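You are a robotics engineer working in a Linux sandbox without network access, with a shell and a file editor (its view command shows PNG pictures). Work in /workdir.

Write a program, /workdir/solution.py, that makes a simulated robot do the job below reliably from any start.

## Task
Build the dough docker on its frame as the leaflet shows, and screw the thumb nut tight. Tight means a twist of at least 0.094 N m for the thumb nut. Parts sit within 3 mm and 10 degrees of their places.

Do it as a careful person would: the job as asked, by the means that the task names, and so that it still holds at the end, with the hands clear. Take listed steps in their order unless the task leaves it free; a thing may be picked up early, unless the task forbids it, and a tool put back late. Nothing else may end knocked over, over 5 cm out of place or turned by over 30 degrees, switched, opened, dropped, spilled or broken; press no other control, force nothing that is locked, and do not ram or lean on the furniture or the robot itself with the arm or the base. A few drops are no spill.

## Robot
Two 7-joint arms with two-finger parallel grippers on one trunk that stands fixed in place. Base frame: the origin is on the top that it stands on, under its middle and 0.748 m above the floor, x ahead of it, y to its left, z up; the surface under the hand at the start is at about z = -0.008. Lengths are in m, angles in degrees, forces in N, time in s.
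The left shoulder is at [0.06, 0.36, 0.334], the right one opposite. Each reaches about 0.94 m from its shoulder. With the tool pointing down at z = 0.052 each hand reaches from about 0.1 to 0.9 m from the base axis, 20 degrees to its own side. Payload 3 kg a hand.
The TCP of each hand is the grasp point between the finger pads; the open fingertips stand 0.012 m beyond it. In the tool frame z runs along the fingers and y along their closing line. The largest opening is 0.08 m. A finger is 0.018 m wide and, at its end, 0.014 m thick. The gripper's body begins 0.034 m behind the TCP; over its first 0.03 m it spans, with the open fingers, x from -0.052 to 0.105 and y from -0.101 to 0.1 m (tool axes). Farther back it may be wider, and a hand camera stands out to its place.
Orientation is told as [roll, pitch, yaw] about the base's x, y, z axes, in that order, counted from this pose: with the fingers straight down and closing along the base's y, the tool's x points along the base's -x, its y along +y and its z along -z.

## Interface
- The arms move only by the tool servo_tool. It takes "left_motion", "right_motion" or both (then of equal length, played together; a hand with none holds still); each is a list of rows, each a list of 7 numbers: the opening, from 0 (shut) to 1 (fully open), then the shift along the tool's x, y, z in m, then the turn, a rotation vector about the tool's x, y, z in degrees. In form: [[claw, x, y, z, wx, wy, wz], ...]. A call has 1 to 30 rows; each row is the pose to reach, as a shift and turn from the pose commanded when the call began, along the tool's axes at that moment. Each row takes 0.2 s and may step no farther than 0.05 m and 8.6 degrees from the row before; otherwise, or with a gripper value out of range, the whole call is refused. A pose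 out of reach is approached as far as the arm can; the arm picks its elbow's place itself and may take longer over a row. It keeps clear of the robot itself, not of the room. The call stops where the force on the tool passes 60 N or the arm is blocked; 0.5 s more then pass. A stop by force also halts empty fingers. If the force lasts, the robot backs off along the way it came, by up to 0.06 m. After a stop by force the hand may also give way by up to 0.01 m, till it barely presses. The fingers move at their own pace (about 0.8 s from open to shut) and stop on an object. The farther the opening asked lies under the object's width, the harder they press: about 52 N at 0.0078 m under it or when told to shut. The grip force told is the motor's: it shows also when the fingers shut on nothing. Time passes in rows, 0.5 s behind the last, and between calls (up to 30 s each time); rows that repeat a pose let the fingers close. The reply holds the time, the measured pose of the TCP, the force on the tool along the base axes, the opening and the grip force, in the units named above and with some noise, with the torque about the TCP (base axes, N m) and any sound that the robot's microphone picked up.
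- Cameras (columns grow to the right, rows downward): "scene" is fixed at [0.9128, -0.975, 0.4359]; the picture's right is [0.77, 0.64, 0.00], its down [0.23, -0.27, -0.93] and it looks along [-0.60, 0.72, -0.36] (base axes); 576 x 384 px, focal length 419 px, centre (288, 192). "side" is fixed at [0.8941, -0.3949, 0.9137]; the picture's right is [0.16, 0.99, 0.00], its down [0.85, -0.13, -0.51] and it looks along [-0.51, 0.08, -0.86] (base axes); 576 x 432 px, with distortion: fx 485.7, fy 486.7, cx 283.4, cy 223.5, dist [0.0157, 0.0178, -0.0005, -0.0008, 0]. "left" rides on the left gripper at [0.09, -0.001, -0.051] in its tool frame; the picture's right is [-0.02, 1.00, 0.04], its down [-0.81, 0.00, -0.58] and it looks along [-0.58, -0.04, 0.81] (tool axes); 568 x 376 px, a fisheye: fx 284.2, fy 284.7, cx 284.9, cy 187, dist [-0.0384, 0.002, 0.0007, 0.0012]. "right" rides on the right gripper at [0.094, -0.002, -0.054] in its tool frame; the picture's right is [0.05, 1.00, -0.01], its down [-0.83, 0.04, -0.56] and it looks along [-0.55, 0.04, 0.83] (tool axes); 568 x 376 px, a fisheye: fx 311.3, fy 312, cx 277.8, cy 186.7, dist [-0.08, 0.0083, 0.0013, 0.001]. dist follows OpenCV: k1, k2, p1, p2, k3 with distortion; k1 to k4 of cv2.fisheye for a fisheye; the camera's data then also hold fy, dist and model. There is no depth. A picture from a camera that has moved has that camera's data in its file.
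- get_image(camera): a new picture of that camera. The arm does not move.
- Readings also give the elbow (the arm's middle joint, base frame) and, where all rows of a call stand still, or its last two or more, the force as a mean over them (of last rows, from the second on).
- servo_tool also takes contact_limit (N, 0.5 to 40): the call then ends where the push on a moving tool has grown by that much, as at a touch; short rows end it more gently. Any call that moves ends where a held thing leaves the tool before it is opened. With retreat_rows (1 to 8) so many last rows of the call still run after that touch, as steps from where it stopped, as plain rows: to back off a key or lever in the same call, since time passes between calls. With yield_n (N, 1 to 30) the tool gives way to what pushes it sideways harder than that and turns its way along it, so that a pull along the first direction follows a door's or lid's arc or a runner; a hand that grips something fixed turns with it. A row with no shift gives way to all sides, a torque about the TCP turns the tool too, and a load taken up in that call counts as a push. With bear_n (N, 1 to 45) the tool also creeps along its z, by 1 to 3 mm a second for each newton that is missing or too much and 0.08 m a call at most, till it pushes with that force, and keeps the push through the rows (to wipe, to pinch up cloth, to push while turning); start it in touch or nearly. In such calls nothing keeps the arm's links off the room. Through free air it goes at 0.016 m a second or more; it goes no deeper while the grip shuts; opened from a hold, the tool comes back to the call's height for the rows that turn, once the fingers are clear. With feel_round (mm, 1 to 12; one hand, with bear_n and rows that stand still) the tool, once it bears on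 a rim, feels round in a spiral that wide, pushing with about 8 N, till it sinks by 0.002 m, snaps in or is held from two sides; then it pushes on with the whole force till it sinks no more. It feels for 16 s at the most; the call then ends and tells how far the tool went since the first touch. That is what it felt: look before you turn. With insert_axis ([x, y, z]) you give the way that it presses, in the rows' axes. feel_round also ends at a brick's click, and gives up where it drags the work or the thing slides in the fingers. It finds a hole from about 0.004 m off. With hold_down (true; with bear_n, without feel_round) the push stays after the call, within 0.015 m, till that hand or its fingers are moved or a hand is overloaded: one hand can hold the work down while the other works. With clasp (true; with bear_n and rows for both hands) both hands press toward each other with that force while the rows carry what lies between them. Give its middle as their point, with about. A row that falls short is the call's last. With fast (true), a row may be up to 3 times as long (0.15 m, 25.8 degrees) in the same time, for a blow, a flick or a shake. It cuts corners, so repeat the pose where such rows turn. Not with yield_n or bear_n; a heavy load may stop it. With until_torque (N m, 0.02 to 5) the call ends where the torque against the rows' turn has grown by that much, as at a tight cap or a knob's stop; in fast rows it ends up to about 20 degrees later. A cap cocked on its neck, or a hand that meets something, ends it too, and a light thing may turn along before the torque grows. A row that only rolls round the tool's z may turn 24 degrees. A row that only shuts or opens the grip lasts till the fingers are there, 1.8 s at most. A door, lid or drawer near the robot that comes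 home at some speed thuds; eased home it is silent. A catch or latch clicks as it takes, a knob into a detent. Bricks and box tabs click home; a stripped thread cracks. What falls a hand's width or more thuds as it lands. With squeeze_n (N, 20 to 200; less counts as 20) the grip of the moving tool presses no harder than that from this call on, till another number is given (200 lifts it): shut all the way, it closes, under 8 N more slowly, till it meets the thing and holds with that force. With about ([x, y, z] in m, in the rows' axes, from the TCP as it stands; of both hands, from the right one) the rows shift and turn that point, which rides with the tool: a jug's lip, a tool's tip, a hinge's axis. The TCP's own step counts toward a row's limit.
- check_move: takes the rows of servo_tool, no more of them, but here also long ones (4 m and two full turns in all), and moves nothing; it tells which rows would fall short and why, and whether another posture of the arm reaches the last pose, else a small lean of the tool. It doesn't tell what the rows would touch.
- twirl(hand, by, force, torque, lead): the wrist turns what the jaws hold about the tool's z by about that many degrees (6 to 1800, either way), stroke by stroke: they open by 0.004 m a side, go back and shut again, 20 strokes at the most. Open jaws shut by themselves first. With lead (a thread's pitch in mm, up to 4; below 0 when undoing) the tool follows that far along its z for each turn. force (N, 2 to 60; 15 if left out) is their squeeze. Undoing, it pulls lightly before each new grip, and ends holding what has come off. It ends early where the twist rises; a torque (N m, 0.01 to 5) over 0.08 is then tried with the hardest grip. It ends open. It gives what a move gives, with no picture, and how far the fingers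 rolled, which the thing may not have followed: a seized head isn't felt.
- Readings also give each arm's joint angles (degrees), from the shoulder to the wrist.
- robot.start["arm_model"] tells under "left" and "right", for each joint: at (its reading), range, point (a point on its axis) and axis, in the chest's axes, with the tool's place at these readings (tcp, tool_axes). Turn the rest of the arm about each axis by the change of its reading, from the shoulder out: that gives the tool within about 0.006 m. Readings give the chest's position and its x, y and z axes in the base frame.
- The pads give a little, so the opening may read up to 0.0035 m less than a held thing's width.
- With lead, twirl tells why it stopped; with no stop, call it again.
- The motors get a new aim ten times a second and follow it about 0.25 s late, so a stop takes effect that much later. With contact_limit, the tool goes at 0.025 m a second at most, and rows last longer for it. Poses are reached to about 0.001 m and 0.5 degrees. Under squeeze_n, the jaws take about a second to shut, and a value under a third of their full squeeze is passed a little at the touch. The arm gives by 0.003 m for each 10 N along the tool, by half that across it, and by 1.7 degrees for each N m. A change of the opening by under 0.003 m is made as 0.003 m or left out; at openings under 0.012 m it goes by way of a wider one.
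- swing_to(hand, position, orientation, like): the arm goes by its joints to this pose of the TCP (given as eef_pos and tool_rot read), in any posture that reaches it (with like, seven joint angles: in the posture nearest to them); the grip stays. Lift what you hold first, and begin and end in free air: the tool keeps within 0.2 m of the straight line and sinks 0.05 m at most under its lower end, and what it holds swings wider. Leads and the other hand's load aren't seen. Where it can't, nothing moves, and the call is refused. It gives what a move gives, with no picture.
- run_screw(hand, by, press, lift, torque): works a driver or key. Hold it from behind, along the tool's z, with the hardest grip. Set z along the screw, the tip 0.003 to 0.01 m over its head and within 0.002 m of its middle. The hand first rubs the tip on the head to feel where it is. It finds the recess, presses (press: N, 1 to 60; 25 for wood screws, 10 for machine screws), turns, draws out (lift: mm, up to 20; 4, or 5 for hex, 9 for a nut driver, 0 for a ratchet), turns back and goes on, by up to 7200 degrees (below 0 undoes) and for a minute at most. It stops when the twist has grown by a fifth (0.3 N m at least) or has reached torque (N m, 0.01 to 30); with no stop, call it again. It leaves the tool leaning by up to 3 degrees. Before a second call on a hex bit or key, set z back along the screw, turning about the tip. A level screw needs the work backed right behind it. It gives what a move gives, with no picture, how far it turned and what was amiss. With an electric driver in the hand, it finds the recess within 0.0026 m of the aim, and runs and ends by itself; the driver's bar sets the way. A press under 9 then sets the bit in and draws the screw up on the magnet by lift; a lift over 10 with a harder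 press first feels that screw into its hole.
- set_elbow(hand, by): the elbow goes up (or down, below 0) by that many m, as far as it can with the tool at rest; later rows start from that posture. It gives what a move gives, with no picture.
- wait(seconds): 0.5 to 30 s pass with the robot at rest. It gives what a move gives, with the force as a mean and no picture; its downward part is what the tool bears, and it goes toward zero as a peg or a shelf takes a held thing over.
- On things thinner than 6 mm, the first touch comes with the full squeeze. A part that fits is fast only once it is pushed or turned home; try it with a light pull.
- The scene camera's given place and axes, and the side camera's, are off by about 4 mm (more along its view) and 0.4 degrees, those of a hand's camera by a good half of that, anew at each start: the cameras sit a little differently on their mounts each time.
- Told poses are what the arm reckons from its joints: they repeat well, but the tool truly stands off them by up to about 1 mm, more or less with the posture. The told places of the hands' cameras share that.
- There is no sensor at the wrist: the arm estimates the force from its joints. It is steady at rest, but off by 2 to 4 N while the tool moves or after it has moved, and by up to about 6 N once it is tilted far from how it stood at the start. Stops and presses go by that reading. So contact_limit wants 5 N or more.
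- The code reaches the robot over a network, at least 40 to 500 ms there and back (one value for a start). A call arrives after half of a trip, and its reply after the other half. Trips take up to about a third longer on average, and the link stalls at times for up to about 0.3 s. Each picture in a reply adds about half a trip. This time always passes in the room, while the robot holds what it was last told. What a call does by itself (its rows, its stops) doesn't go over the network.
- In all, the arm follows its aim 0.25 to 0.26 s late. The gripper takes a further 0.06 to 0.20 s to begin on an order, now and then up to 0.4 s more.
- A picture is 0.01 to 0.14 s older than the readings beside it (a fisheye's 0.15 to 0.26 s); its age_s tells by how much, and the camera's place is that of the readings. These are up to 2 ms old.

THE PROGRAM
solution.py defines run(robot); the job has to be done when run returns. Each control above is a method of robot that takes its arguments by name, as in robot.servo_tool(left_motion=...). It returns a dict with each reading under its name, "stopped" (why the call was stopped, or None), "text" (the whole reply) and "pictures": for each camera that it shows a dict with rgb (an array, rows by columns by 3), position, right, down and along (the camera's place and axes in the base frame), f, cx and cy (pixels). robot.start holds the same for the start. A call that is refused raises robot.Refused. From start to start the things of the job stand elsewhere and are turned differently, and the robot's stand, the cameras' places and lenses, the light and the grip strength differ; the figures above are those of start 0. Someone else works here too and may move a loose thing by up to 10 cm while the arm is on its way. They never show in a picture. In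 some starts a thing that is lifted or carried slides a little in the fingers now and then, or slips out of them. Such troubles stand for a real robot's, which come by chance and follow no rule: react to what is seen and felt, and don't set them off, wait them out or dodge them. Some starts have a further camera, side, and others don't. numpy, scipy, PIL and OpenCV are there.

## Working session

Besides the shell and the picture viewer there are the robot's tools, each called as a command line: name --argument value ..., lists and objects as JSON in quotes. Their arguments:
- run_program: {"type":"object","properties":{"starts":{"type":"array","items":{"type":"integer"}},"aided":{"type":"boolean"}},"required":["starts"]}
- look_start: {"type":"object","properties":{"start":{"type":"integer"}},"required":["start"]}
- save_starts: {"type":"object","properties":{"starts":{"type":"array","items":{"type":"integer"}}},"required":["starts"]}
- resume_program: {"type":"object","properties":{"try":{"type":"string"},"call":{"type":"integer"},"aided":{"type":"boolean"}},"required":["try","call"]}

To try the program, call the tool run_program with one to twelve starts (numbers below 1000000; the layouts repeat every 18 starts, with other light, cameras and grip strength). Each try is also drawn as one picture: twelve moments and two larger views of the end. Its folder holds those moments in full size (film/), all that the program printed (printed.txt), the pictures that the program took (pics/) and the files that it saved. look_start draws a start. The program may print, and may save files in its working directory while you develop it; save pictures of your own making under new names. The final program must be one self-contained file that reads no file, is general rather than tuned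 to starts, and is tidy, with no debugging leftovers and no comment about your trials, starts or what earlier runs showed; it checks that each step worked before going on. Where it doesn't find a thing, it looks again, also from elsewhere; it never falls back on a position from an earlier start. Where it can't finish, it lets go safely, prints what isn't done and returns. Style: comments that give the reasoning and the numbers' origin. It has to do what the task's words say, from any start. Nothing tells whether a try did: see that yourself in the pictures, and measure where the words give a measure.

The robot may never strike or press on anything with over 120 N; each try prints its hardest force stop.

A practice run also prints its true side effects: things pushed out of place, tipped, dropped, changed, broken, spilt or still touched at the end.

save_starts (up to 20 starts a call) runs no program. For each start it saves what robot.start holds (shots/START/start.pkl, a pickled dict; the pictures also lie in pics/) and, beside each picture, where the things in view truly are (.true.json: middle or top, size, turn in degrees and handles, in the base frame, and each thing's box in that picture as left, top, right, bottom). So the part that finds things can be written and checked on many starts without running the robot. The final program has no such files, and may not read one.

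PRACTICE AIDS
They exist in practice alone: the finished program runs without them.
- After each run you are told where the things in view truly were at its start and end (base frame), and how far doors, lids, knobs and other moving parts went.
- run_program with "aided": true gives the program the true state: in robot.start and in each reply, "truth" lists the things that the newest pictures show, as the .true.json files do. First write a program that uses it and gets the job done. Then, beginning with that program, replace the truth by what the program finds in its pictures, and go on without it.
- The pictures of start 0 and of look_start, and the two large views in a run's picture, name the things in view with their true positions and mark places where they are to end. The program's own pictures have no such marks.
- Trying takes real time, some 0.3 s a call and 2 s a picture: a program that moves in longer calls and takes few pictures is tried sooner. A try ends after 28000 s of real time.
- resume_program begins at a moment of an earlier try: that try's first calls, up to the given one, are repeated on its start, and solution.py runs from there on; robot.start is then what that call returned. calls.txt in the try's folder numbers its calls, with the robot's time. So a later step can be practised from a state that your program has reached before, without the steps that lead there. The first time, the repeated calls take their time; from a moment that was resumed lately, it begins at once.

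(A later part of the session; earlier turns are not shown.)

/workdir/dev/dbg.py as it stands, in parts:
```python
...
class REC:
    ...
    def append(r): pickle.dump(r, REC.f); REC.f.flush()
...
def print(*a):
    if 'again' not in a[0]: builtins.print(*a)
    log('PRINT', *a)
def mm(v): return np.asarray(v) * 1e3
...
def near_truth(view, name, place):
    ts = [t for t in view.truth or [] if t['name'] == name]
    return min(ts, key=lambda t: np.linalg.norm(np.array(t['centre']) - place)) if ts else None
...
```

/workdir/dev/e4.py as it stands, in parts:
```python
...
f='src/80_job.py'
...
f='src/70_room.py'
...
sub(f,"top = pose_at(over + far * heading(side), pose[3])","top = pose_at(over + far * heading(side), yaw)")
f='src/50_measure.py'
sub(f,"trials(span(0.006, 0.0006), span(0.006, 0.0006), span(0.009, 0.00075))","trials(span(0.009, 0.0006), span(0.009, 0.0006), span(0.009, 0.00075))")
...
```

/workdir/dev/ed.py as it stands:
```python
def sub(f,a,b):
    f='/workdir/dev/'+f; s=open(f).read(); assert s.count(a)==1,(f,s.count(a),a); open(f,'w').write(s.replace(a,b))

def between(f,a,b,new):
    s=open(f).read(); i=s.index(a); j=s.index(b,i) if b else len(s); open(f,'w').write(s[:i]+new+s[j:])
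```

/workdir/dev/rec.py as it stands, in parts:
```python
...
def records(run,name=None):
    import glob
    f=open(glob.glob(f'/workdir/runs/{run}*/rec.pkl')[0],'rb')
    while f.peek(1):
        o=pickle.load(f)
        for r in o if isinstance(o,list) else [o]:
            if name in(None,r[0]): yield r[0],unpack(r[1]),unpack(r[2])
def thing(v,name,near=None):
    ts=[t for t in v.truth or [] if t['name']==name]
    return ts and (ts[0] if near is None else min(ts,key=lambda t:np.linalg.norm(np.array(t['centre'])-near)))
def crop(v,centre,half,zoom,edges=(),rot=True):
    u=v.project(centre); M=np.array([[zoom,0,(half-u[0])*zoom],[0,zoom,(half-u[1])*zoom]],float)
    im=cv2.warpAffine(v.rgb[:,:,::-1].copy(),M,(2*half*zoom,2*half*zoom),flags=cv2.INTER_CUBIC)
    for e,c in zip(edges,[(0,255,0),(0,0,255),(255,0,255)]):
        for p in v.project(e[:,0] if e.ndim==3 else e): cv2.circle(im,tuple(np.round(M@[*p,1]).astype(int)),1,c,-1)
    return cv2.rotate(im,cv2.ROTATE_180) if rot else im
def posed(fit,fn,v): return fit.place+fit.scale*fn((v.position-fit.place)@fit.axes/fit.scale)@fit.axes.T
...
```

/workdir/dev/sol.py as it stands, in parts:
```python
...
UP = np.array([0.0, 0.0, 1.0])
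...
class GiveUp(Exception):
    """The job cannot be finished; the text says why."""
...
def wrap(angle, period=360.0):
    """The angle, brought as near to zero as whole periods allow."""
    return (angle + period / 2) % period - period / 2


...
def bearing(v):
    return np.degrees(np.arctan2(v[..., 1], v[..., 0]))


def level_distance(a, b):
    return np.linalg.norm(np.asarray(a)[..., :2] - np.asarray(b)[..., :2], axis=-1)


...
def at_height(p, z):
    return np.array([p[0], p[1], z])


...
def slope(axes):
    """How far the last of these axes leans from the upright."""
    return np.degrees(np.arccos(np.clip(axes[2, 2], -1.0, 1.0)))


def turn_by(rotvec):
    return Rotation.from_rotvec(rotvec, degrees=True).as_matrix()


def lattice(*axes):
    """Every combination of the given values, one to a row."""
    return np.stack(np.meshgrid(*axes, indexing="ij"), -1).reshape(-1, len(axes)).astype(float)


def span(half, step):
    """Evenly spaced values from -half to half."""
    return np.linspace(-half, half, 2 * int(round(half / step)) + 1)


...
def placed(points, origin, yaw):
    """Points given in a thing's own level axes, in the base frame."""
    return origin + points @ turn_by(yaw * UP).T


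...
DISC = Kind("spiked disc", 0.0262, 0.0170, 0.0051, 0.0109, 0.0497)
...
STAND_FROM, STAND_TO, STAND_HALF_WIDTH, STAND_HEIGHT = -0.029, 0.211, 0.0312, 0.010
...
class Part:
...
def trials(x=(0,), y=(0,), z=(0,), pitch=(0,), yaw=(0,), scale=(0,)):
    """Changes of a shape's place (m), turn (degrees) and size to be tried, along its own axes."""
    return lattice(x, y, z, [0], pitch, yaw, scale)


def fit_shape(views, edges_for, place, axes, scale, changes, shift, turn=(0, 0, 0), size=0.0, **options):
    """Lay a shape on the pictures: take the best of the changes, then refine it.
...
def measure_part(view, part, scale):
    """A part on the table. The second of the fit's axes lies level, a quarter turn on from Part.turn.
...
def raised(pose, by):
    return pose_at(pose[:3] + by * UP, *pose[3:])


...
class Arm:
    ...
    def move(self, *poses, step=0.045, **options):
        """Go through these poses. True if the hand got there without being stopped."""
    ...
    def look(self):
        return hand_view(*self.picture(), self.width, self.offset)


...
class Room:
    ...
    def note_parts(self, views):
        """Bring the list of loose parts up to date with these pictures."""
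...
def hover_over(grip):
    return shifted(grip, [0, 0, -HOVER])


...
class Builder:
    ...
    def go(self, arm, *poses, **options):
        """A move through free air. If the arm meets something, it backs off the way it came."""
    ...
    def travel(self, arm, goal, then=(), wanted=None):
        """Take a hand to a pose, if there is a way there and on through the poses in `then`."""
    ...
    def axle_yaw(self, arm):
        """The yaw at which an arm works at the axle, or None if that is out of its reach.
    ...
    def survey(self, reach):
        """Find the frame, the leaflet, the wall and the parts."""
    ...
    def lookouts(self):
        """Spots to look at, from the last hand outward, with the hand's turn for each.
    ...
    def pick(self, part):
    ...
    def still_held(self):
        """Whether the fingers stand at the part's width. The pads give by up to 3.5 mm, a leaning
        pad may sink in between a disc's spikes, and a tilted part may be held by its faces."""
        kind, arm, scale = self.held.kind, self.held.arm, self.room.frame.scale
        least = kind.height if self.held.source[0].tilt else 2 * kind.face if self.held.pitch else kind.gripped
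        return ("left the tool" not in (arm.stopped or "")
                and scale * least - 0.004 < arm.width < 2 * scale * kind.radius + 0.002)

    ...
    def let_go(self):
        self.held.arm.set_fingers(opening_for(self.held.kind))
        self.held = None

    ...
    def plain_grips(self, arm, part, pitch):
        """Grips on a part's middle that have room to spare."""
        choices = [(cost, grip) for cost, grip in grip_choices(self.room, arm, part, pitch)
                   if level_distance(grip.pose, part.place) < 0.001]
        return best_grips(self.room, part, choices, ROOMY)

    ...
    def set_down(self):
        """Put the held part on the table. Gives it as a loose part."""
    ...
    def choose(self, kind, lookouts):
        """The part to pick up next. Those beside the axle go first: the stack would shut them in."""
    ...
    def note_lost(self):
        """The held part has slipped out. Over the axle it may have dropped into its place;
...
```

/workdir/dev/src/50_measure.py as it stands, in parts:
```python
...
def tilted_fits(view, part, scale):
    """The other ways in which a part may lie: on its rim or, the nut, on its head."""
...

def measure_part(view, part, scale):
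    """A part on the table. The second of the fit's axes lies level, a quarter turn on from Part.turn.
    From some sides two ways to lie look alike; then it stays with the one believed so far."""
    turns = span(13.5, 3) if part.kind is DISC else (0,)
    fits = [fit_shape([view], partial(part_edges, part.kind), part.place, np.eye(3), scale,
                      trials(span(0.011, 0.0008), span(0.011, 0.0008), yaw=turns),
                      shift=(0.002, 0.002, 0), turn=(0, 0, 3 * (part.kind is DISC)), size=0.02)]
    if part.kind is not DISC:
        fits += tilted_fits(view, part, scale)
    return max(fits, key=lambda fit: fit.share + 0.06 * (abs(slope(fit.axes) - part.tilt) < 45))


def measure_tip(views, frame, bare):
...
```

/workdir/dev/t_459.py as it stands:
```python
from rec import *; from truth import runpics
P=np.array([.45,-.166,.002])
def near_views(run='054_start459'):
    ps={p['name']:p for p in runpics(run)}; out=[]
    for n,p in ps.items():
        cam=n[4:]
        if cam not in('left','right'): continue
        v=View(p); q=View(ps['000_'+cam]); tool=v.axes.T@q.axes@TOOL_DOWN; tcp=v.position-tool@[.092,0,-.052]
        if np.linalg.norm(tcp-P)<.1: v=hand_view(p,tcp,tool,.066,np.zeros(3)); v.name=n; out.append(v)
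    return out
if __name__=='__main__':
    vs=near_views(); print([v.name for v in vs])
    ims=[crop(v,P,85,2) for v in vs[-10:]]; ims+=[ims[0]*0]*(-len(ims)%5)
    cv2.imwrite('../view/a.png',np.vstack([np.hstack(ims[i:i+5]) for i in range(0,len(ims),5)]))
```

```bash
cd /workdir/dev; cat rec.py truth.py build.py; ls /workdir; ls /workdir/*/ | grep -i -E "185|459"; cat src/20_views.py | sed -n 75,143p
```

```text
from sol import *; import pickle
np.set_printoptions(precision=1, suppress=True, linewidth=200)
def unpack(a):
    if isinstance(a,list): return [unpack(b) for b in a]
    if isinstance(a,tuple) and isinstance(a[0],str):
        if a[0]=='VIEW':
            _,pic,tcp,tool,op,off,truth,call=a
            v=View(pic) if op is None else hand_view(pic,tcp,tool,op,off)
            v.truth=truth; v.call=call; v.rgb=np.asarray(pic['rgb']); v.picture=pic; v.opening=op; v.offset=off; return v
        if a[0]=='KIND': return [k for k in KINDS if k.name==a[1]][0]
        cls=globals()[a[0]]; o=cls.__new__(cls); o.__dict__.update({k:unpack(v) for k,v in a[1].items()}); return o
    return a
def records(run,name=None):
    import glob
    f=open(glob.glob(f'/workdir/runs/{run}*/rec.pkl')[0],'rb')
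    while f.peek(1):
        o=pickle.load(f)
        for r in o if isinstance(o,list) else [o]:
            if name in(None,r[0]): yield r[0],unpack(r[1]),unpack(r[2])
def thing(v,name,near=None):
    ts=[t for t in v.truth or [] if t['name']==name]
    return ts and (ts[0] if near is None else min(ts,key=lambda t:np.linalg.norm(np.array(t['centre'])-near)))
def crop(v,centre,half,zoom,edges=(),rot=True):
    u=v.project(centre); M=np.array([[zoom,0,(half-u[0])*zoom],[0,zoom,(half-u[1])*zoom]],float)
    im=cv2.warpAffine(v.rgb[:,:,::-1].copy(),M,(2*half*zoom,2*half*zoom),flags=cv2.INTER_CUBIC)
    for e,c in zip(edges,[(0,255,0),(0,0,255),(255,0,255)]):
        for p in v.project(e[:,0] if e.ndim==3 else e): cv2.circle(im,tuple(np.round(M@[*p,1]).astype(int)),1,c,-1)
    return cv2.rotate(im,cv2.ROTATE_180) if rot else im
def posed(fit,fn,v): return fit.place+fit.scale*fn((v.position-fit.place)@fit.axes/fit.scale)@fit.axes.T
def true_frame(v):
    t=thing(v,'docker frame'); k=t['size'][0]/.2105
    return at_height(np.array(t['centre'])-heading(t['yaw'])*.0958*k,t['foot_top_z'][1]),k,t['yaw']
R14=['014_start%d'%s for s in(18,19,20,21,22,23,24,25,26,29,30,31)]
def views_of(run,last=10**9,first=1):
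    from truth import runpics,load
    ps=runpics(run); d=load(int(run.split('start')[1]))[0]; out=[]
    for p in ps:
        n,cam=p['name'].split('_')
        if not first<=int(n)<=last: continue
        if cam in('left','right'):
            q=View(d['pictures'][cam]); v=View(p); T0=tool_axes(*d[cam+'_tool_rot'][::-1]); tool=v.axes.T@q.axes@T0; tcp=v.position-tool@((q.position-d[cam+'_eef_pos'])@T0)
            v=hand_view(p,tcp,tool,.08,np.zeros(3))
        else: v=View(p)
        v.rgb=p['rgb']; out.append(v)
    return out
import pickle, json, glob, os
def load(s):
    d=pickle.load(open(f'/workdir/shots/{s}/start.pkl','rb'))
    th={}
    for f in glob.glob(f'/workdir/shots/{s}/pics/*.true.json'):
        for t in json.load(open(f))['things']:
            th[(t['name'],tuple(t['centre']))]=t
    return d,list(th.values())
def starts(): return sorted(int(x) for x in os.listdir('/workdir/shots'))
import numpy as np, cv2
def runpics(run):
    out=[]
    for f in sorted(glob.glob(f'/workdir/runs/{run}/pics/*.png'),key=lambda f:(int(os.path.basename(f).split('_')[0]),f)):
        p=json.load(open(f[:-4]+'.json'))
        for k in('position','right','down','along','dist'):
            if k in p: p[k]=np.array(p[k])
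        p['rgb']=np.ascontiguousarray(cv2.imread(f)[:,:,::-1]); p['name']=os.path.basename(f)[:-4]; out.append(p)
    return out
import glob,sys
src=''.join(open(f).read() for f in sorted(glob.glob('/workdir/dev/src/*.py'))).rstrip()+'\n'
open('/workdir/dev/sol.py','w').write(src)
if len(sys.argv)>1:
    extra='' if sys.argv[1]=='final' else '\n\n'+''.join(open('/workdir/dev/'+f).read() for f in sys.argv[1:])
    open('/workdir/solution.py','w').write(src+extra)
dev
pics
runs
shots
solution.py
start0
view
t_185.py
t_185b.py
t_185c.py
t_459.py
033_start185
034_start185
054_start459
        sizes = self.focal[0] * np.arcsin(np.minimum(radii / distances, 0.8))
        for (u, v), size in zip(self.project(centres[ahead]), sizes[ahead]):
            cv2.circle(self.valid, (round(u), round(v)), round(size), 0.0, -1)

    def outline(self, edges):
        """Pixels and unit normals of edges, given as pairs of points."""
        uv = self.project(edges)
        along = unit(uv[..., 1, :] - uv[..., 0, :])
        return uv[..., 0, :], along[..., ::-1] * [1.0, -1.0]

    def contrast(self, uv, normal):
        """How much the colour changes across an edge at these pixels."""
        step = sample(self.smooth, uv + 0.8 * normal) - sample(self.smooth, uv - 0.8 * normal)
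        return np.linalg.norm(step, axis=-1) * (sample(self.valid, uv) > 0.99)


def segment(a, b, count):
    """A straight edge as pairs: a point on it, and one a little farther along it."""
    a, b = np.asarray(a, float), np.asarray(b, float)
    t = np.linspace(0, 1, count)[:, None] + [0.0, 0.01]
    return a + t[..., None] * (b - a)


def arc(centre, radius, first, last, count):
    """A level arc as such pairs."""
    return centre + radius * heading(np.linspace(first, last, count)[:, None] + [0.0, 0.5])


def edge_score(view, edges):
    """0 to 1: how well outlines (one to a row of the first axes) lie on edges in the picture."""
    strength = view.contrast(*view.outline(edges))
    return np.mean(strength / (strength + 0.15), -1)


def fit_edges(views, model, guess, spread, reaches=(3.0, 2.0, 1.5, 1.5)):
    """Refine a model's parameters till its outline lies on the pictures' edges.

    model(parameters, view) gives the edges; spread is how far each parameter is
    expected to lie from the guess. Each round looks so many pixels to either side
    of the outline for the strongest change of colour, then takes a least-squares
    step in which points that disagree with the rest count for little.
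    Gives the parameters and how much was found of what is in sight of the outline.
    """
    guess, spread = np.asarray(guess, float), np.asarray(spread, float)
    x = guess.copy()
    for reach in reaches:
        steps = span(reach, 0.125)
        slopes, offsets, strengths, in_sight = [], [], [], 0
        for view in views:
            uv, normal = view.outline(model(x, view))
            in_sight += sample(view.valid, uv).sum()
            profile = view.contrast(uv[:, None] + steps[:, None] * normal[:, None], normal[:, None])
            best = ndimage.gaussian_filter1d(profile, 2.0, axis=1, mode="nearest").argmax(1)
            inside = (best > 0) & (best < len(steps) - 1)
            offsets.append(steps[best])
            strengths.append(profile.max(1) * inside)
            nudged = [view.project(model(x + 0.02 * d, view)[:, 0]) for d in np.diag(spread)]
            slopes.append(np.sum((np.array(nudged) - uv) * normal, -1).T / 0.02)
        slope, offset, strength = np.vstack(slopes), np.hstack(offsets), np.hstack(strengths)
        trust = strength ** 2 / (strength ** 2 + 0.08 ** 2)     # 0.08: about twice the grain
        step = np.zeros(len(x))
        for tolerance in (reach, reach / 2, 0.5, 0.5):
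            weight = 4.0 * trust / (1 + ((offset - slope @ step) / tolerance) ** 2) ** 2
            step = np.linalg.solve(slope.T * weight @ slope + np.eye(len(x)),
                                   slope.T @ (weight * offset) - (x - guess) / spread)
        x += step * spread
    return x, float(trust @ (np.abs(offset - slope @ step) < 0.75) / max(in_sight, len(trust) / 2))
```

```bash
cd /workdir/dev; cat t_185.py | head -30; cat > t_459b.py <<'E'
from t_459 import *
import time
def leaning_fits(view, part, scale):
    for tilt, toward in lattice([10, 20, 30], np.arange(0, 360, 30)):
        axes = turn_by(toward * UP) @ turn_by([0, tilt, 0])
        foot = part.place + scale * (DISC.face * np.sin(np.radians(tilt)) * UP - at_height(DISC.height / 2 * axes[:, 2], 0))
        yield fit_shape([view], partial(part_edges, DISC), foot, axes, scale,
                        trials(span(0.011, 0.001), span(0.011, 0.001), yaw=span(13.5, 3)),
                        shift=(0.002, 0.002, 0.001), turn=(5, 5, 3))
if __name__=='__main__':
    vs=near_views(); print([v.name for v in vs])
    ims=[]
    for v in vs[-10:]:
        part=Part(DISC,np.array([.45,-.166,-.009])+[.003,-.002,0])
        t=time.time(); f0=measure_part(v,part,1.0); t1=time.time()
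        fs=sorted(leaning_fits(v,part,1.0),key=lambda f:-f.share); f=fs[0]
        print(v.name,'flat %.2f'%f0.share,'lean',np.round([g.share for g in fs[:4]],2)*100,'slope %.0f toward %.0f'%(slope(f.axes),bearing(f.axes[:,2])),1000*(f.place+DISC.height/2*f.axes[:,2]),'turn %.1f'%wrap(bearing(f.axes[:,1]),30),'%.1fs %.1fs'%(t1-t,time.time()-t1))
        ims.append(crop(v,P,70,2,[posed(f,partial(part_edges,DISC),v)]))
    ims+=[ims[0]*0]*(-len(ims)%5)
    cv2.imwrite('../view/a.png',np.vstack([np.hstack(ims[i:i+5]) for i in range(0,len(ims),5)]))
E
grep -a -i -m5 -E "scale|size" ../runs/054_start459/printed.txt; ls ../runs/054_start459; python3 t_459b.py
```

```text
from rec import *
ims=[]
for n,a,r in records('033_start185','measure_part'):
    v=a[0]
    if v.call in (578,419,509):
        im=v.rgb[:,:,::-1].copy()
        for p in v.project(posed(r,partial(part_edges,a[1].kind),v)[:,0]): cv2.circle(im,tuple(np.round(p).astype(int)),0,(0,255,0),-1)
        ims.append(im)
cv2.imwrite('/workdir/view/a.png',cv2.resize(np.vstack([ims[0],ims[2]]),None,fx=1.6,fy=1.6))
calls.txt
film
film.png
pics
printed.txt
solution.py
['119_right', '122_right', '127_right', '155_right', '162_right', '167_right', '188_right', '268_right', '484_right', '498_left', '511_right', '518_right', '523_right', '528_right', '543_left', '555_right', '558_right', '562_right', '565_right']
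498_left flat 0.19 lean [55. 49. 43. 40.] slope 22 toward 52 [ 453.4 -166.2    1.6] turn 8.9 0.4s 7.6s
511_right flat 0.21 lean [49. 31. 27. 25.] slope 23 toward 49 [ 449.  -166.1    0.2] turn 7.9 0.4s 7.4s
518_right flat 0.27 lean [66. 66. 66. 65.] slope 22 toward 52 [ 452.7 -166.3    0.4] turn 8.5 0.3s 7.4s
523_right flat 0.43 lean [74. 73. 73. 72.] slope 24 toward 52 [ 453.4 -166.8    0.6] turn 8.3 0.3s 7.5s
528_right flat 0.44 lean [69. 69. 69. 69.] slope 24 toward 51 [ 449.4 -168.3    0.6] turn 10.9 0.3s 7.3s
543_left flat 0.23 lean [56. 54. 49. 41.] slope 23 toward 51 [ 453.2 -166.2    1.5] turn 8.3 0.3s 7.3s
555_right flat 0.49 lean [71. 71. 71. 69.] slope 23 toward 53 [ 453.1 -167.1   -0.1] turn 8.6 0.3s 7.4s
558_right flat 0.30 lean [67. 67. 66. 65.] slope 24 toward 52 [ 453.3 -166.9    1.2] turn 10.8 0.3s 7.6s
562_right flat 0.49 lean [70. 69. 68. 68.] slope 23 toward 45 [ 453.1 -167.    -0.1] turn 10.3 0.3s 7.5s
565_right flat 0.35 lean [73. 72. 71. 70.] slope 24 toward 53 [ 453.2 -166.4    0.8] turn 10.9 0.3s 7.2s
```

View /workdir/view/a.png

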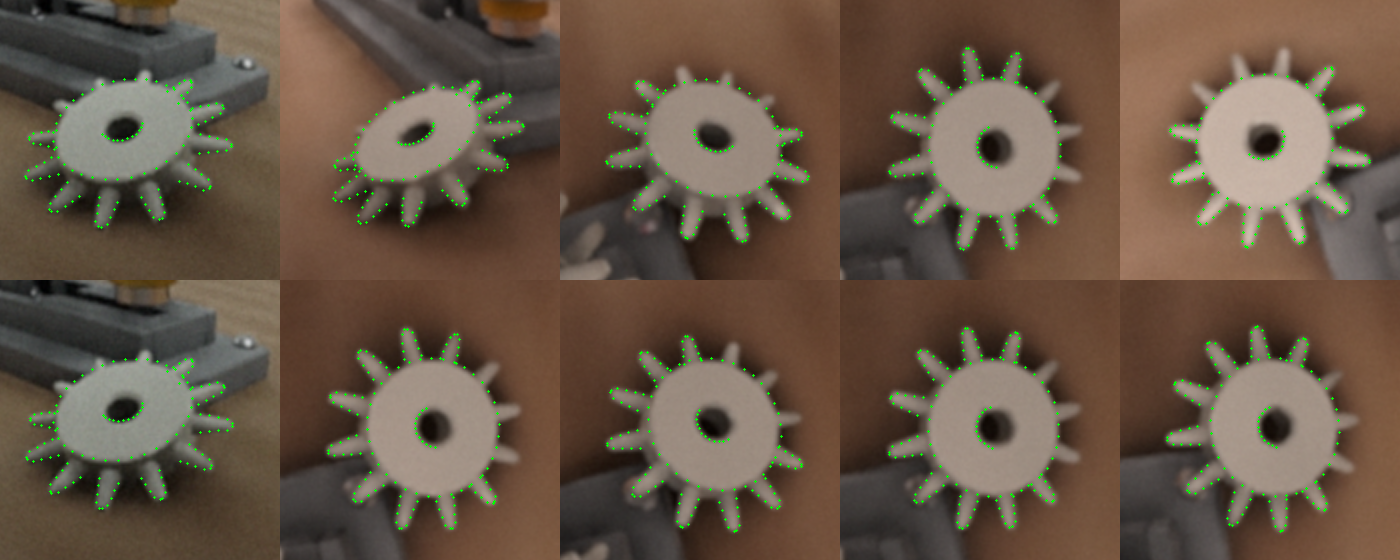

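```bash
cd /workdir/dev; cat > t_459c.py <<'E'
from t_459b import *
ims=[]
for n,a,r in records('033_start185','measure_part'):
    v,part,k=a
    if part.kind is DISC and v.call>380:
        fs=sorted(leaning_fits(v,part,k),key=lambda f:-f.share); f=fs[0]
        t=thing(v,'spiked disc',part.place)
        print(v.call,'flat %.2f'%r.share,'lean',np.round([g.share for g in fs[:4]],2)*100,'slope %.0f toward %.0f'%(slope(f.axes),bearing(f.axes[:,2])),1000*(f.place+DISC.height/2*f.axes[:,2]),t and t['centre'],1000*part.place)
        ims.append(crop(v,part.place,90,1,[posed(f,partial(part_edges,DISC),v)]))
        ims[-1]=cv2.resize(ims[-1],(280,280))
ims=ims[-15:]
ims+=[ims[0]*0]*(-len(ims)%5)
cv2.imwrite('../view/a.png',np.vstack([np.hstack(ims[i:i+5]) for i in range(0,len(ims),5)]))
E
python3 t_459c.py; ls ../runs/*/rec.pkl | wc -l; ls ../runs/*/rec.pkl | tail -30 | tr '\n' ' '
```

```text
382 flat 0.71 lean [74. 74. 74. 73.] slope 1 toward 1 [440.6  73.8  -1.9] [0.442, 0.073, -0.002] [440.9  73.6  -8.2]
395 flat 0.72 lean [72. 71. 71. 70.] slope 0 toward 98 [353.7 -33.5  -1.8] [0.355, -0.034, -0.002] [354.  -32.7  -8.2]
398 flat 0.72 lean [73. 73. 73. 73.] slope 0 toward 49 [353.9 -33.3  -1.9] [0.355, -0.034, -0.002] [354.  -33.2  -8.2]
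484 flat 0.70 lean [70. 69. 69. 69.] slope 0 toward -115 [584.7 461.7  -1.6] [0.586, 0.461, -0.002] [585.2 460.7  -8.2]
487 flat 0.73 lean [72. 72. 72. 72.] slope 0 toward 23 [584.3 461.6  -1.2] [0.586, 0.461, -0.002] [585.7 461.2  -8.2]
578 flat 0.40 lean [74. 73. 73. 73.] slope 12 toward 145 [260.4 167.3   0.3] [0.261, 0.167, 0.001] [262.  168.3  -8.2]
124
../runs/033_start198/rec.pkl ../runs/034_start185/rec.pkl ../runs/034_start198/rec.pkl ../runs/034_start301/rec.pkl ../runs/034_start302/rec.pkl ../runs/034_start303/rec.pkl ../runs/034_start304/rec.pkl ../runs/034_start305/rec.pkl ../runs/034_start306/rec.pkl ../runs/034_start307/rec.pkl ../runs/034_start308/rec.pkl ../runs/034_start309/rec.pkl ../runs/034_start310/rec.pkl ../runs/037_start305/rec.pkl ../runs/037_start307/rec.pkl ../runs/037_start309/rec.pkl ../runs/038_start305/rec.pkl ../runs/038_start307/rec.pkl ../runs/038_start309/rec.pkl ../runs/041_start434/rec.pkl ../runs/042_start434/rec.pkl ../runs/043_start434/rec.pkl ../runs/044_start307/rec.pkl ../runs/045_start428/rec.pkl ../runs/045_start430/rec.pkl ../runs/045_start431/rec.pkl ../runs/045_start433/rec.pkl ../runs/045_start434/rec.pkl ../runs/051_start442/rec.pkl ../runs/051_start443/rec.pkl 
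```

View /workdir/view/a.png

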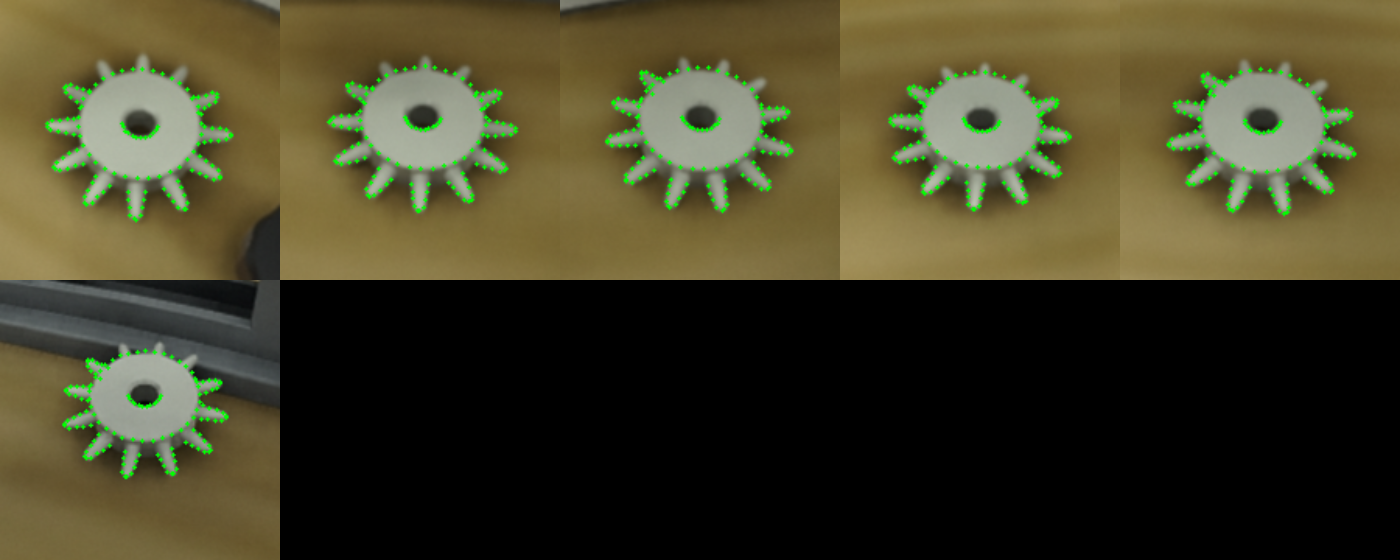

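```bash
cd /workdir/dev; diff -rq src src_bak10 && echo same; cat > t_459d.py <<'E'
from t_459 import *
import time, glob
def leaning_fits(view, part, scale):
    middle = part.place + scale * 0.0098 * UP
    for toward in np.arange(0, 360, 30):
        axes = turn_by(toward * UP) @ turn_by([0, 20, 0])
        yield fit_shape([view], partial(part_edges, DISC), middle - scale * DISC.height / 2 * axes[:, 2], axes, scale,
                        trials(span(0.011, 0.001), span(0.011, 0.001), yaw=span(13.5, 3)),
                        shift=(0.002, 0.002, 0.001), turn=(6, 6, 3))
if __name__=='__main__':
    for v in near_views()[-11:]:
      for d in ([.003,-.002,0],[-.005,.004,0]):
        part=Part(DISC,np.array([.45,-.166,-.009])+d)
        t=time.time(); f0=measure_part(v,part,1.0); t1=time.time()
        fs=sorted(leaning_fits(v,part,1.0),key=lambda f:-f.share); f=fs[0]
        print(v.name,'flat %.2f'%f0.share,'lean',np.round([g.share for g in fs[:4]],2)*100,'slope %.0f toward %.0f'%(slope(f.axes),bearing(f.axes[:,2])),1000*(f.place+DISC.height/2*f.axes[:,2]),'turn %.1f'%wrap(bearing(f.axes[:,1]),30),'%.1fs'%(time.time()-t1))
    S=[]
    for run in sorted(glob.glob('../runs/*/rec.pkl'))[-45:]:
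        run=run.split('/')[2]
        try:
            for n,a,r in records(run,'measure_part'):
                if a[1].kind is DISC:
                    S.append(r.share)
                    if r.share<.58: print(run,a[0].call,'%.2f'%r.share,(thing(a[0],'spiked disc',a[1].place) or {}).get('centre'),a[1].place*1000)
        except Exception as e: print(run,e)
    print(len(S),100*np.percentile(S,[0,1,2,5,10,50,90]))
E
timeout 560 python3 t_459d.py
```

```text
same
484_right flat 0.39 lean [76. 73. 73. 55.] slope 25 toward 55 [ 453.3 -166.7    0.5] turn 7.0 2.3s
484_right flat 0.44 lean [72. 71. 69. 59.] slope 24 toward 50 [ 453.4 -166.7    0.3] turn 10.6 2.4s
498_left flat 0.19 lean [55. 55. 34. 29.] slope 23 toward 47 [ 453.  -166.8    1. ] turn 10.0 2.4s
498_left flat 0.20 lean [53. 51. 27. 26.] slope 22 toward 52 [ 453.3 -166.5    1.5] turn 8.9 2.4s
511_right flat 0.21 lean [53. 49. 31. 25.] slope 23 toward 50 [ 449.3 -167.    -0.2] turn 8.1 2.5s
511_right flat 0.21 lean [56. 49. 43. 23.] slope 23 toward 46 [ 449.3 -166.7   -0.4] turn 9.6 2.5s
518_right flat 0.27 lean [69. 65. 55. 39.] slope 22 toward 51 [ 452.6 -166.1    0. ] turn 8.5 2.5s
518_right flat 0.23 lean [68. 65. 49. 29.] slope 22 toward 51 [ 452.7 -166.2    0.2] turn 8.5 2.5s
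523_right flat 0.43 lean [74. 73. 71. 68.] slope 24 toward 52 [ 453.4 -166.8    0.4] turn 8.3 2.7s
523_right flat 0.45 lean [75. 73. 73. 71.] slope 23 toward 51 [ 453.3 -166.9   -0. ] turn 10.8 2.6s
528_right flat 0.44 lean [69. 67. 66. 66.] slope 24 toward 51 [ 449.3 -168.4    0.4] turn 10.8 2.5s
528_right flat 0.46 lean [70. 69. 67. 60.] slope 24 toward 51 [ 449.3 -168.4    0. ] turn 10.9 2.4s
543_left flat 0.23 lean [56. 55. 33. 29.] slope 23 toward 51 [ 453.1 -166.6    1.3] turn 8.3 2.4s
543_left flat 0.20 lean [55. 52. 37. 31.] slope 23 toward 51 [ 453.1 -166.4    1.4] turn 8.3 2.3s
555_right flat 0.49 lean [72. 71. 68. 64.] slope 24 toward 54 [ 453.  -167.1    0.4] turn 8.5 2.3s
555_right flat 0.48 lean [73. 70. 69. 64.] slope 23 toward 52 [ 453.1 -167.     0.1] turn 10.8 2.2s
558_right flat 0.30 lean [68. 66. 64. 60.] slope 23 toward 51 [ 453.2 -166.7    0.3] turn 10.6 2.2s
558_right flat 0.31 lean [72. 67. 61. 45.] slope 24 toward 51 [ 453.1 -166.7   -0.2] turn 10.6 2.2s
562_right flat 0.49 lean [69. 68. 66. 66.] slope 24 toward 46 [ 453.1 -167.     0.4] turn 10.3 2.3s
562_right flat 0.48 lean [68. 65. 64. 63.] slope 24 toward 45 [ 453.1 -167.     0.1] turn 10.3 2.3s
565_right flat 0.35 lean [72. 71. 68. 59.] slope 24 toward 57 [ 453.2 -166.5    0.4] turn 8.7 2.4s
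565_right flat 0.41 lean [71. 70. 68. 64.] slope 24 toward 57 [ 453.2 -166.5    0.5] turn 8.7 2.5s
033_start134 471 0.54 [0.372, 0.228, 0.003] [372.3 226.7  -2.5]
033_start164 326 0.57 [0.118, -0.063, 0.002] [118.  -62.9  -2.9]
033_start164 329 0.53 [0.118, -0.063, 0.002] [116.  -63.6  -2.9]
033_start185 578 0.40 [0.261, 0.167, 0.001] [262.  168.3  -8.2]
033_start190 285 0.57 [0.161, 0.105, -0.004] [160.  106.6  -9.3]
033_start190 496 0.54 [0.096, 0.172, -0.004] [ 96.  171.9  -9.3]
033_start196 240 0.57 [0.402, -0.386, -0.001] [ 414.  -378.    -6.7]
033_start196 254 0.54 [0.401, -0.386, -0.001] [ 414.  -378.    -6.7]
033_start196 291 0.22 [0.42, -0.376, 0.004] [ 422.  -374.    -6.7]
034_start301 193 0.46 [0.228, -0.247, 0.005] [ 226.  -249.1   -1.2]
034_start301 468 0.07 [0.321, -0.118, 0.005] [598.  480.   -1.2]
034_start301 471 0.08 [0.321, -0.118, 0.005] [598.  480.   -1.2]
034_start301 474 0.08 [0.321, -0.118, 0.005] [598.  480.   -1.2]
034_start303 384 0.56 [0.109, -0.054, 0.005] [108.  -53.4  -0.1]
034_start307 167 0.54 [0.531, 0.244, 0.003] [531.1 241.5  -2.2]
034_start307 170 0.57 [0.531, 0.244, 0.003] [530.9 242.1  -2.2]
034_start310 320 0.51 [0.121, -0.08, -0.001] [118.  -80.2  -6.4]
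034_start310 323 0.53 [0.121, -0.08, -0.001] [120.  -80.7  -6.4]
051_start442 194 0.57 [0.144, -0.01, -0.004] [142.   -9.7  -8.9]
051_start442 437 0.50 [0.096, 0.172, -0.004] [ 94.  172.7  -8.9]
051_start442 440 0.58 [0.096, 0.172, -0.004] [ 94.  172.6  -8.9]
537 [ 6.8 47.3 53.8 59.6 64.9 72.6 77.4]
```

```bash
cd /workdir/dev; cat ../runs/054_start459/printed.txt | tail -20; cat dbg.py | head -70; tail -25 ../runs/034_start185/printed.txt | cut -c1-200
```

```text
Trying again: the spiked disc slipped out of the fingers.
Trying again: the spiked disc was not seen clearly.
Trying again: the spacer has slid in the fingers.
Trying again: the spiked disc was not seen clearly.
Trying again: the spiked disc was not seen clearly.
Trying again: the spiked disc was not seen clearly.
Trying again: the fingers did not get down beside the spiked disc.
Trying again: the spiked disc was not seen clearly.
Trying again: the spiked disc was not seen clearly.
Trying again: the spiked disc was not seen clearly.
Not done: no spiked disc was found that a hand can pick up. Still to be fitted: spiked disc, end bush, thumb nut.
# ---- dev only: logging ----
import pickle, time, traceback, builtins
np.set_printoptions(precision=1, suppress=True, linewidth=200)
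LOG = open('log.txt', 'w'); STATE = {'truth': None, 'n': 0, 't': 0, 'calls': 0}
class REC:
    f = open('rec.pkl', 'wb')
    def append(r): pickle.dump(r, REC.f); REC.f.flush()
def log(*a): builtins.print('[%d %.0f]' % (STATE['calls'], STATE['t']), *a, file=LOG, flush=True)
def print(*a):
    if 'again' not in a[0]: builtins.print(*a)
    log('PRINT', *a)
def mm(v): return np.asarray(v) * 1e3
class Spy:
    def __init__(s, r): s.r = r; s.start = r.start; s.Refused = r.Refused
    def __getattr__(s, name):
        f = getattr(s.r, name)
        def g(**k):
            try: o = f(**k)
            except s.Refused as e: log('  REFUSED', name, str(e)[:300]); STATE['calls'] += 1; raise
            STATE['calls'] += 1; STATE['t'] = o.get('t', STATE['t'])
            if name == 'get_image': STATE['truth'] = o.get('truth')
            if name == 'check_move':
                if 'every row' not in o['text']: log('  check', o['text'][:230].replace('\n', ' '))
            elif name != 'get_image':
                extra = [l for l in o['text'].split('\n') if l and not l.startswith(('left', 'right', 'chest', 't:'))]
                side = k.get('hand') or ('left' if 'left_motion' in k else 'right')
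                opts = {a: b for a, b in k.items() if 'motion' not in a}
                sh = np.array([.06, .36 * (1 if side == 'left' else -1), .334]); e = abs((np.array(o[side + '_elbow']) - sh) @ heading(bearing(np.array(o[side + '_eef_pos']) - .207 * tool_axes(*o[side + '_tool_rot'][::-1])[:, 2] - sh) + 90))
                STATE['elbow'] = max(STATE.get('elbow', (0,)), (round(float(e), 3), STATE['calls']))
                if e > .08: log('  ELBOW', side, round(e, 3), o[side + '_joint angles'])
                if name == 'swing_to' and not o['stopped']: log('  swing' + ('' if abs(o[side + '_joint angles'][2]) < 5 else ' BAD %s %s' % (o[side + '_joint angles'], np.array(k['like']))))
                elif o['stopped'] or name != 'servo_tool' or any('heard' in l for l in extra) or 'bear_n' in k:
                    log(' ', name, opts, mm(o[side + '_eef_pos']), 'F', o[side + '_force'], 'T', o[side + '_ft_torque'], 'w', o[side + '_grip_width'], *([[k for k in o if 'rolled' in k]] if name == 'twirl' else []), 'touch' if 'as much as was asked' in str(o['stopped']) else ' | '.join(extra)[:400])
            if name == 'twirl' and 'fingers rolled' not in o: o['fingers rolled'] = float(o['text'].split('fingers rolled:')[1].split()[0])
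            return o
        return g
_View = View.__init__
def _vi(s, picture, tcp=None, tool=None):
    _View(s, picture, tcp, tool); s.picture = picture; s.truth = STATE['truth']; s.opening = s.offset = None; s.call = STATE['calls']
View.__init__ = _vi
_hv = hand_view
def hand_view(picture, tcp, tool, opening, offset):
    v = _hv(picture, tcp, tool, opening, offset); v.opening = opening; v.offset = offset; return v
def pack(a):
    if isinstance(a, View): return ('VIEW', a.picture, a.tcp, a.tool, a.opening, a.offset, a.truth, a.call)
    if isinstance(a, list): return [pack(b) for b in a]
    if isinstance(a, np.ndarray): return a.copy()
    if isinstance(a, Kind): return ('KIND', a.name)
    if isinstance(a, (Part, Frame, Fit)): return (type(a).__name__, {k: [] if k == 'tried' else pack(v) for k, v in vars(a).items()})
    return a
def near_truth(view, name, place):
    ts = [t for t in view.truth or [] if t['name'] == name]
    return min(ts, key=lambda t: np.linalg.norm(np.array(t['centre']) - place)) if ts else None
def spy_fn(name):
    f = globals()[name]
    def g(*a):
        rec = pack(list(a)); r = f(*a); REC.append((name, rec, pack(r)))
        v = a[0][-1] if isinstance(a[0], list) else a[0]; more = ''
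        if name in ('measure_part', 'measure_held', 'measure_stacked', 'measure_nut'):
            kind = a[1].kind if name == 'measure_part' else NUT if name == 'measure_nut' else a[1]; t = near_truth(v, kind.name, r.place + kind.height / 2 * UP); more = kind.name
            if t: more += ' true-fit %s tilt %s' % (mm(at_height(t['centre'], t['foot_top_z'][0]) - r.place), t['tilt']) + (' dyaw %.1f' % wrap(t['yaw'] - bearing(r.axes[:, 0]) + 15 * (name == 'measure_held'), 30) if kind is DISC else '')
        if name == 'measure_part' and slope(r.axes) > 5: more += ' TILT %.0f %.0f' % (slope(r.axes), bearing(r.axes[:, 1]) - 90)
        if name == 'measure_held': more += ' exp %s got %s rot %s' % (mm(a[2]), mm((r.place - v.tcp) @ v.tool), Rotation.from_matrix((v.tool @ TOOL_DOWN).T @ r.axes).as_rotvec(degrees=True))
        if name == 'measure_nut':
            fr = near_truth(v, 'docker frame', r.place); more += ' depth %.1f' % mm(a[1].tip[2] - r.place[2])
            if t and fr: more += ' TRUE depth %.1f yaw %s frame yaw %s tilt %s' % (mm(fr['foot_top_z'][1] - t['foot_top_z'][0]), t['yaw'], fr['yaw'], fr['tilt'])
        if name == 'measure_stacked': more += ' dz %.1f yaw %.1f' % (mm(r.place[2] - a[3]), wrap(bearing(r.axes[:, 0]) - a[2].yaw, 30))
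        if name in ('measure_frame', 'measure_tip'):
            t = near_truth(v, 'docker frame', r.place)
            if t:
All parts are on the axle, and the thumb nut is tight.
```

```bash
cd /workdir/dev; cat > e1.py <<'E'
from ed import sub
sub('src/50_measure.py','''def measure_part(view, part, scale):''','''def propped_fits(view, part, scale):
    """A dropped disc may lie with a spike on the stand's plate: at 10 to 30 degrees, its middle about as high."""
    for toward in np.arange(0, 360, 30):
        axes = turn_by(toward * UP) @ turn_by([0, 20, 0])
        foot = part.place + scale * (STAND_HEIGHT * UP - DISC.height / 2 * axes[:, 2])
        fit = fit_shape([view], partial(part_edges, DISC), foot, axes, scale,
                        trials(span(0.011, 0.001), span(0.011, 0.001), yaw=span(13.5, 3)),
                        shift=(0.002, 0.002, 0.001), turn=(6, 6, 3))
        if slope(fit.axes) > 8:
            yield fit


def measure_part(view, part, scale):''')
sub('src/50_measure.py','''        fits += tilted_fits(view, part, scale)
''','''        fits += tilted_fits(view, part, scale)
    elif fits[0].share < 0.55:      # lying flat, a disc shows about 0.7 of its outline
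        fits += propped_fits(view, part, scale)
''')
E
python3 e1.py; ls x_*; cat $(ls -t x_* | head -3); cat lg.sh sum.sh; tail -32 dbg.py
```

```text
x_am.py
x_body.py
x_drag.py
x_elbow.py
x_nut.py
x_nutback.py
x_phase.py
x_range.py
x_roll.py
x_roll2.py
x_short.py
x_survey.py
x_tip.py
x_tip2.py
x_tip3.py
STACK[1:] = []
_tn = Builder.turn_nut; DRAG = [1]
def _t(s, arm):
    _tn(s, arm)
    if DRAG and s.twists:
        DRAG.pop(); fr = s.room.frame; nut = measure_nut(s.look_at_tip(arm), fr); g = grip_pose(nut.place, arm.pose[3], 0.0); s.approach(arm, g)
        arm.set_fingers(0, squeeze_n=30); g[:3] += .028 * heading(fr.yaw); arm.move(g, step=.002); arm.set_fingers(opening_for(NUT)); arm.move(raised(g, .045), step=.02); log('DRAGGED')
Builder.turn_nut = _t
def _run(robot):
    robot.start.setdefault('arm_model', AM)
    side = min(('left', 'right'), key=lambda s: robot.start[s + '_eef_pos'][2])
    robot.start['pictures'] = robot.get_image(camera=side)['pictures']
    arm = Arm(robot, side); arm.opening = .046; home = arm.pose.copy(); rng = np.random.default_rng(0)
    def nut():
        robot.get_image(camera=side); return [t for t in STATE['truth'] if t['name'] == 'thumb nut'][0]
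    def one(dyaw, **k):
        arm.opening = .046
        arm.move(pose_at(at_height(arm.tcp, home[2] + .05), arm.pose[3]), step=.02); arm.move(pose_at(raised(home, .05), home[3] + dyaw)); arm.resync()
        t = nut(); p = grip_pose(at_height(t['centre'], t['foot_top_z'][0]), 0, 0)[:3] + [*rng.normal(0, .0007, 2), 0]
        arm.move(pose_at(p + .05 * UP, arm.pose[3]), pose_at(p, arm.pose[3]), step=.01); arm.resync()
        if level_distance(p, home) > .004:
            arm.set_fingers(0, squeeze_n=30); p[:2] = home[:2]; arm.move(pose_at(p, arm.pose[3]), step=.002); arm.set_fingers(.046); t = nut()
        r = arm.note(robot.twirl(hand=side, **k)); arm.resync(); u = nut()
        builtins.print(*k.values(), '| moved', mm(np.subtract(u['centre'], t['centre'])), 'hand', mm(arm.tcp - p), 'yaw', u['yaw'], 'tilt', u['tilt'], r['text'].split('fingers rolled:')[1].replace('\n', ' ').replace('the twist at the wrist rose to', ''), 'HEARD' * ('heard' in r['text']))
    for force in (40,):
        for dyaw in (0, -45, -90):
            one(-150, by=-250, force=60, torque=1.5, lead=-1.25)
            one(dyaw, by=600, force=force, torque=.3, lead=1.25)
    for tq in (.6, 1, 1.5, 2.5, 5): one(0, by=60, force=60, torque=tq, lead=1.25)
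AM = {"left": {"at": [31.39, 4.65, 5.44, 114.42, -0.51, 60.92, 37.05], "range": [[-164.0, 164.0], [-99.0, 99.0], [-164.0, 164.0], [6.0, 174.0], [-164.0, 164.0], [-33.0, 179.0], [-209.0, 119.0]], "point": [[0.06, 0.36, 0.0], [0.06, 0.36, 0.0], [0.0819, 0.3466, 0.315], [0.1477, 0.2973, 0.3083], [0.448, 0.0715, 0.194], [0.448, 0.0715, 0.194], [0.5183, 0.0185, 0.087]], "axis": [[0.0, 0.0, -1.0], [0.5208, 0.8537, 0.0], [-0.0692, 0.0422, -0.9967], [0.5991, 0.8006, -0.0077], [-0.6977, 0.5267, 0.4857], [0.6026, 0.7981, 0.0001], [-0.0003, 0.0001, 1.0]], "slides": [False, False, False, False, False, False, False], "tcp": [0.5183, 0.0185, -0.013], "tool_axes": [[-1.0, 0.0, -0.0003], [0.0, 1.0, -0.0001], [0.0003, -0.0001, -1.0]]}, "right": {"at": [-0.23, -35.56, -2.69, 140.35, -1.61, 75.15, -1.98], "range": [[-164.0, 164.0], [-99.0, 99.0], [-164.0, 164.0], [6.0, 174.0], [-164.0, 164.0], [-33.0, 179.0], [-209.0, 119.0]], "point": [[0.06, -0.36, 0.0], [0.06, -0.36, 0.0], [-0.1238, -0.3593, 0.2571], [-0.0567, -0.3634, 0.305], [0.3353, -0.3794, 0.2865], [0.3353, -0.3794, 0.2865], [0.4233, -0.3825, 0.1796]], "axis": [[0.0, 0.0, 1.0], [0.004, 1.0, 0.0], [-0.5815, 0.0023, 0.8135], [0.0421, 0.9987, 0.0272], [0.9662, -0.0338, -0.2557], [0.035, 0.9994, 0.0001], [0.0006, 0.0001, -1.0]], "slides": [False, False, False, False, False, False, False], "tcp": [0.4233, -0.3825, 0.0796], "tool_axes": [[-1.0, 0.0004, -0.0006], [0.0004, 1.0, 0.0001], [0.0006, 0.0001, -1.0]]}}
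FORCES=(60,40,20)
#!/bin/bash
# lg.sh run_start from to [width]
awk -F'[][ ]' -v a=$2 -v b=$3 '$2>=a && $2<=b' /workdir/runs/$1/log.txt | grep -v "swing$" | sed "s/ hand would fall short: row[0-9, ]*(row//; s/no clear posture reaches the last pose from here/NOPOST/; s/another posture of the arm reaches the last pose/OTHERPOST/; s/the arm would meet//; s/; it does with.*//; s/ (1 is at the shoulder)//; s/ degrees//; s/stops so far: [0-9]*, the hardest at [0-9]* N//; s/ F \[.*\] w / w /; s/true-fit/tf/" | cut -c1-${4:-130} | awk '{k=$0; sub(/^\[[0-9 ]*\]/,"",k); gsub(/[0-9.]+/,"",k); if ($3=="check" && k==last) {n++} else {if(n) print "   (+" n ")"; n=0; print}; last=k}'
#!/bin/bash
for d in /workdir/runs/$1_start*; do echo -n "${d##*start}: "; grep PRINT $d/log.txt | cut -d' ' -f4- | sed 's/Trying again: //; s/the //g; s/spiked //; s/end bush/bush/; s/thumb //; s/ in fingers//; s/Still to be.*//; s/All parts.*/DONE/' | sort | uniq -c | awk '{$1=$1; printf "%s ", $0}'; grep -c ELBOW $d/log.txt; done
Arm.move = _m
_add = Builder.add
def _a(s, kind):
    log('ADD', len(s.room.stacked), kind.name)
    st = dict(vars(s)); st.pop('robot'); st['overview'] = [pack(v) for v in s.overview]
    rs = [a.robot for a in s.arms]
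    for a in s.arms: a.robot = None
    STATES[STATE['calls']] = dumps(st)
    for a, r in zip(s.arms, rs): a.robot = r
    pickle.dump(STATES, open('states.pkl', 'wb'))
    return _add(s, kind)
Builder.add = _a
STATES = {}
import io
class P(pickle.Pickler):
    def persistent_id(s, o):
        if isinstance(o, Kind): return ('K', o.name)
        if isinstance(o, type) and o.__name__ in ('Arm', 'Room', 'Part', 'Frame', 'Hold', 'Fit', 'Grip'): return ('C', o.__name__)
        if isinstance(o, list) and o and isinstance(o[0], tuple) and o[0][0:1] == ('VIEW',): STATES['overview'] = o; return ('O', '')
def dumps(o):
    b = io.BytesIO(); P(b).dump(o); return b.getvalue()
_run = run
def run(robot):
    t0 = time.time()
    try: _run(Spy(robot))
    except Exception: log(traceback.format_exc()); raise
    finally:
        log('worst elbow', STATE.get('elbow')); log('END real %.0f cpu %.0f MB %d' % (time.time() - t0, time.process_time(), __import__('resource').getrusage(0).ru_maxrss / 1024))
_lu = Builder.line_up
def _l(s):
    m = _lu(s); STATE['meeting'] = m; a = s.held.arm; log('over', mm((a.tcp - m[:3]) @ a.tool)); return m
Builder.line_up = _l
```

```bash
cd /workdir/dev; cat > x_prop.py <<'E'

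def _get(s, part):
    for n in range(14):
        try:
            if s.held is None:
                if part not in s.room.loose:
                    part = min((p for p in s.room.loose if p.kind is DISC), key=lambda p: level_distance(p.place, part.place))
                if part.attempts >= 8: return False
                s.pick(part)
            elif not s.still_held(): s.note_lost(); s.room.note_parts([s.active.look()])
            elif s.held.askew or s.axle_yaw(s.held.arm) is None: part = s.set_down()
            else: return n
        except (Retry, s.robot.Refused) as why: print(f"Trying again: {why}.")
    return False
def _build(s):
    s.survey(.38); room, fr = s.room, s.room.frame; rng = np.random.default_rng(int(abs(fr.yaw) * 100)); k = fr.scale
    part = s.choose(DISC, s.lookouts())
    if not _get(s, part): raise GiveUp('test: first pick')
    for trial in range(3):
        arm = s.held.arm
        for _ in range(60):
            over = rng.uniform(.003, .011)
            if rng.random() < .3: loc = [k * STAND_FROM - k * DISC.radius + over, rng.uniform(-.025, .025), 0]
            else: loc = [rng.uniform(-.025, .2), rng.choice([-1, 1]) * (k * STAND_HALF_WIDTH + k * DISC.radius - over), 0]
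            spot = placed(np.array([loc]), fr.foot, fr.yaw)[0]
            g = next(iter(s.plain_grips(arm, Part(DISC, spot), 0)), None)
            if g and s.travel(arm, hover_over(g.pose), [g.pose]): break
        else: raise GiveUp('test: no spot')
        arm.move(raised(g.pose, .008), step=.01); s.let_go(); s.go(arm, hover_over(g.pose)); v = arm.look(); room.note_parts([v])
        t = near_truth(v, DISC.name, spot)
        part = min((p for p in room.loose if p.kind is DISC), key=lambda p: level_distance(p.place, spot))
        off = level_distance(part.place, np.array(t['centre'])); c0 = STATE['calls']
        n = _get(s, part)
        print('PROP at %s over %.0f tilt %s colour off %.0f -> steps %s calls %d-%d' % (mm(loc[:2]), mm(over), t['tilt'], mm(off), n, c0, STATE['calls']))
        if not n: break
    raise GiveUp('test over')
Builder.build = _build
E
python3 build.py dbg.py x_prop.py
```

```text
(no output)
```

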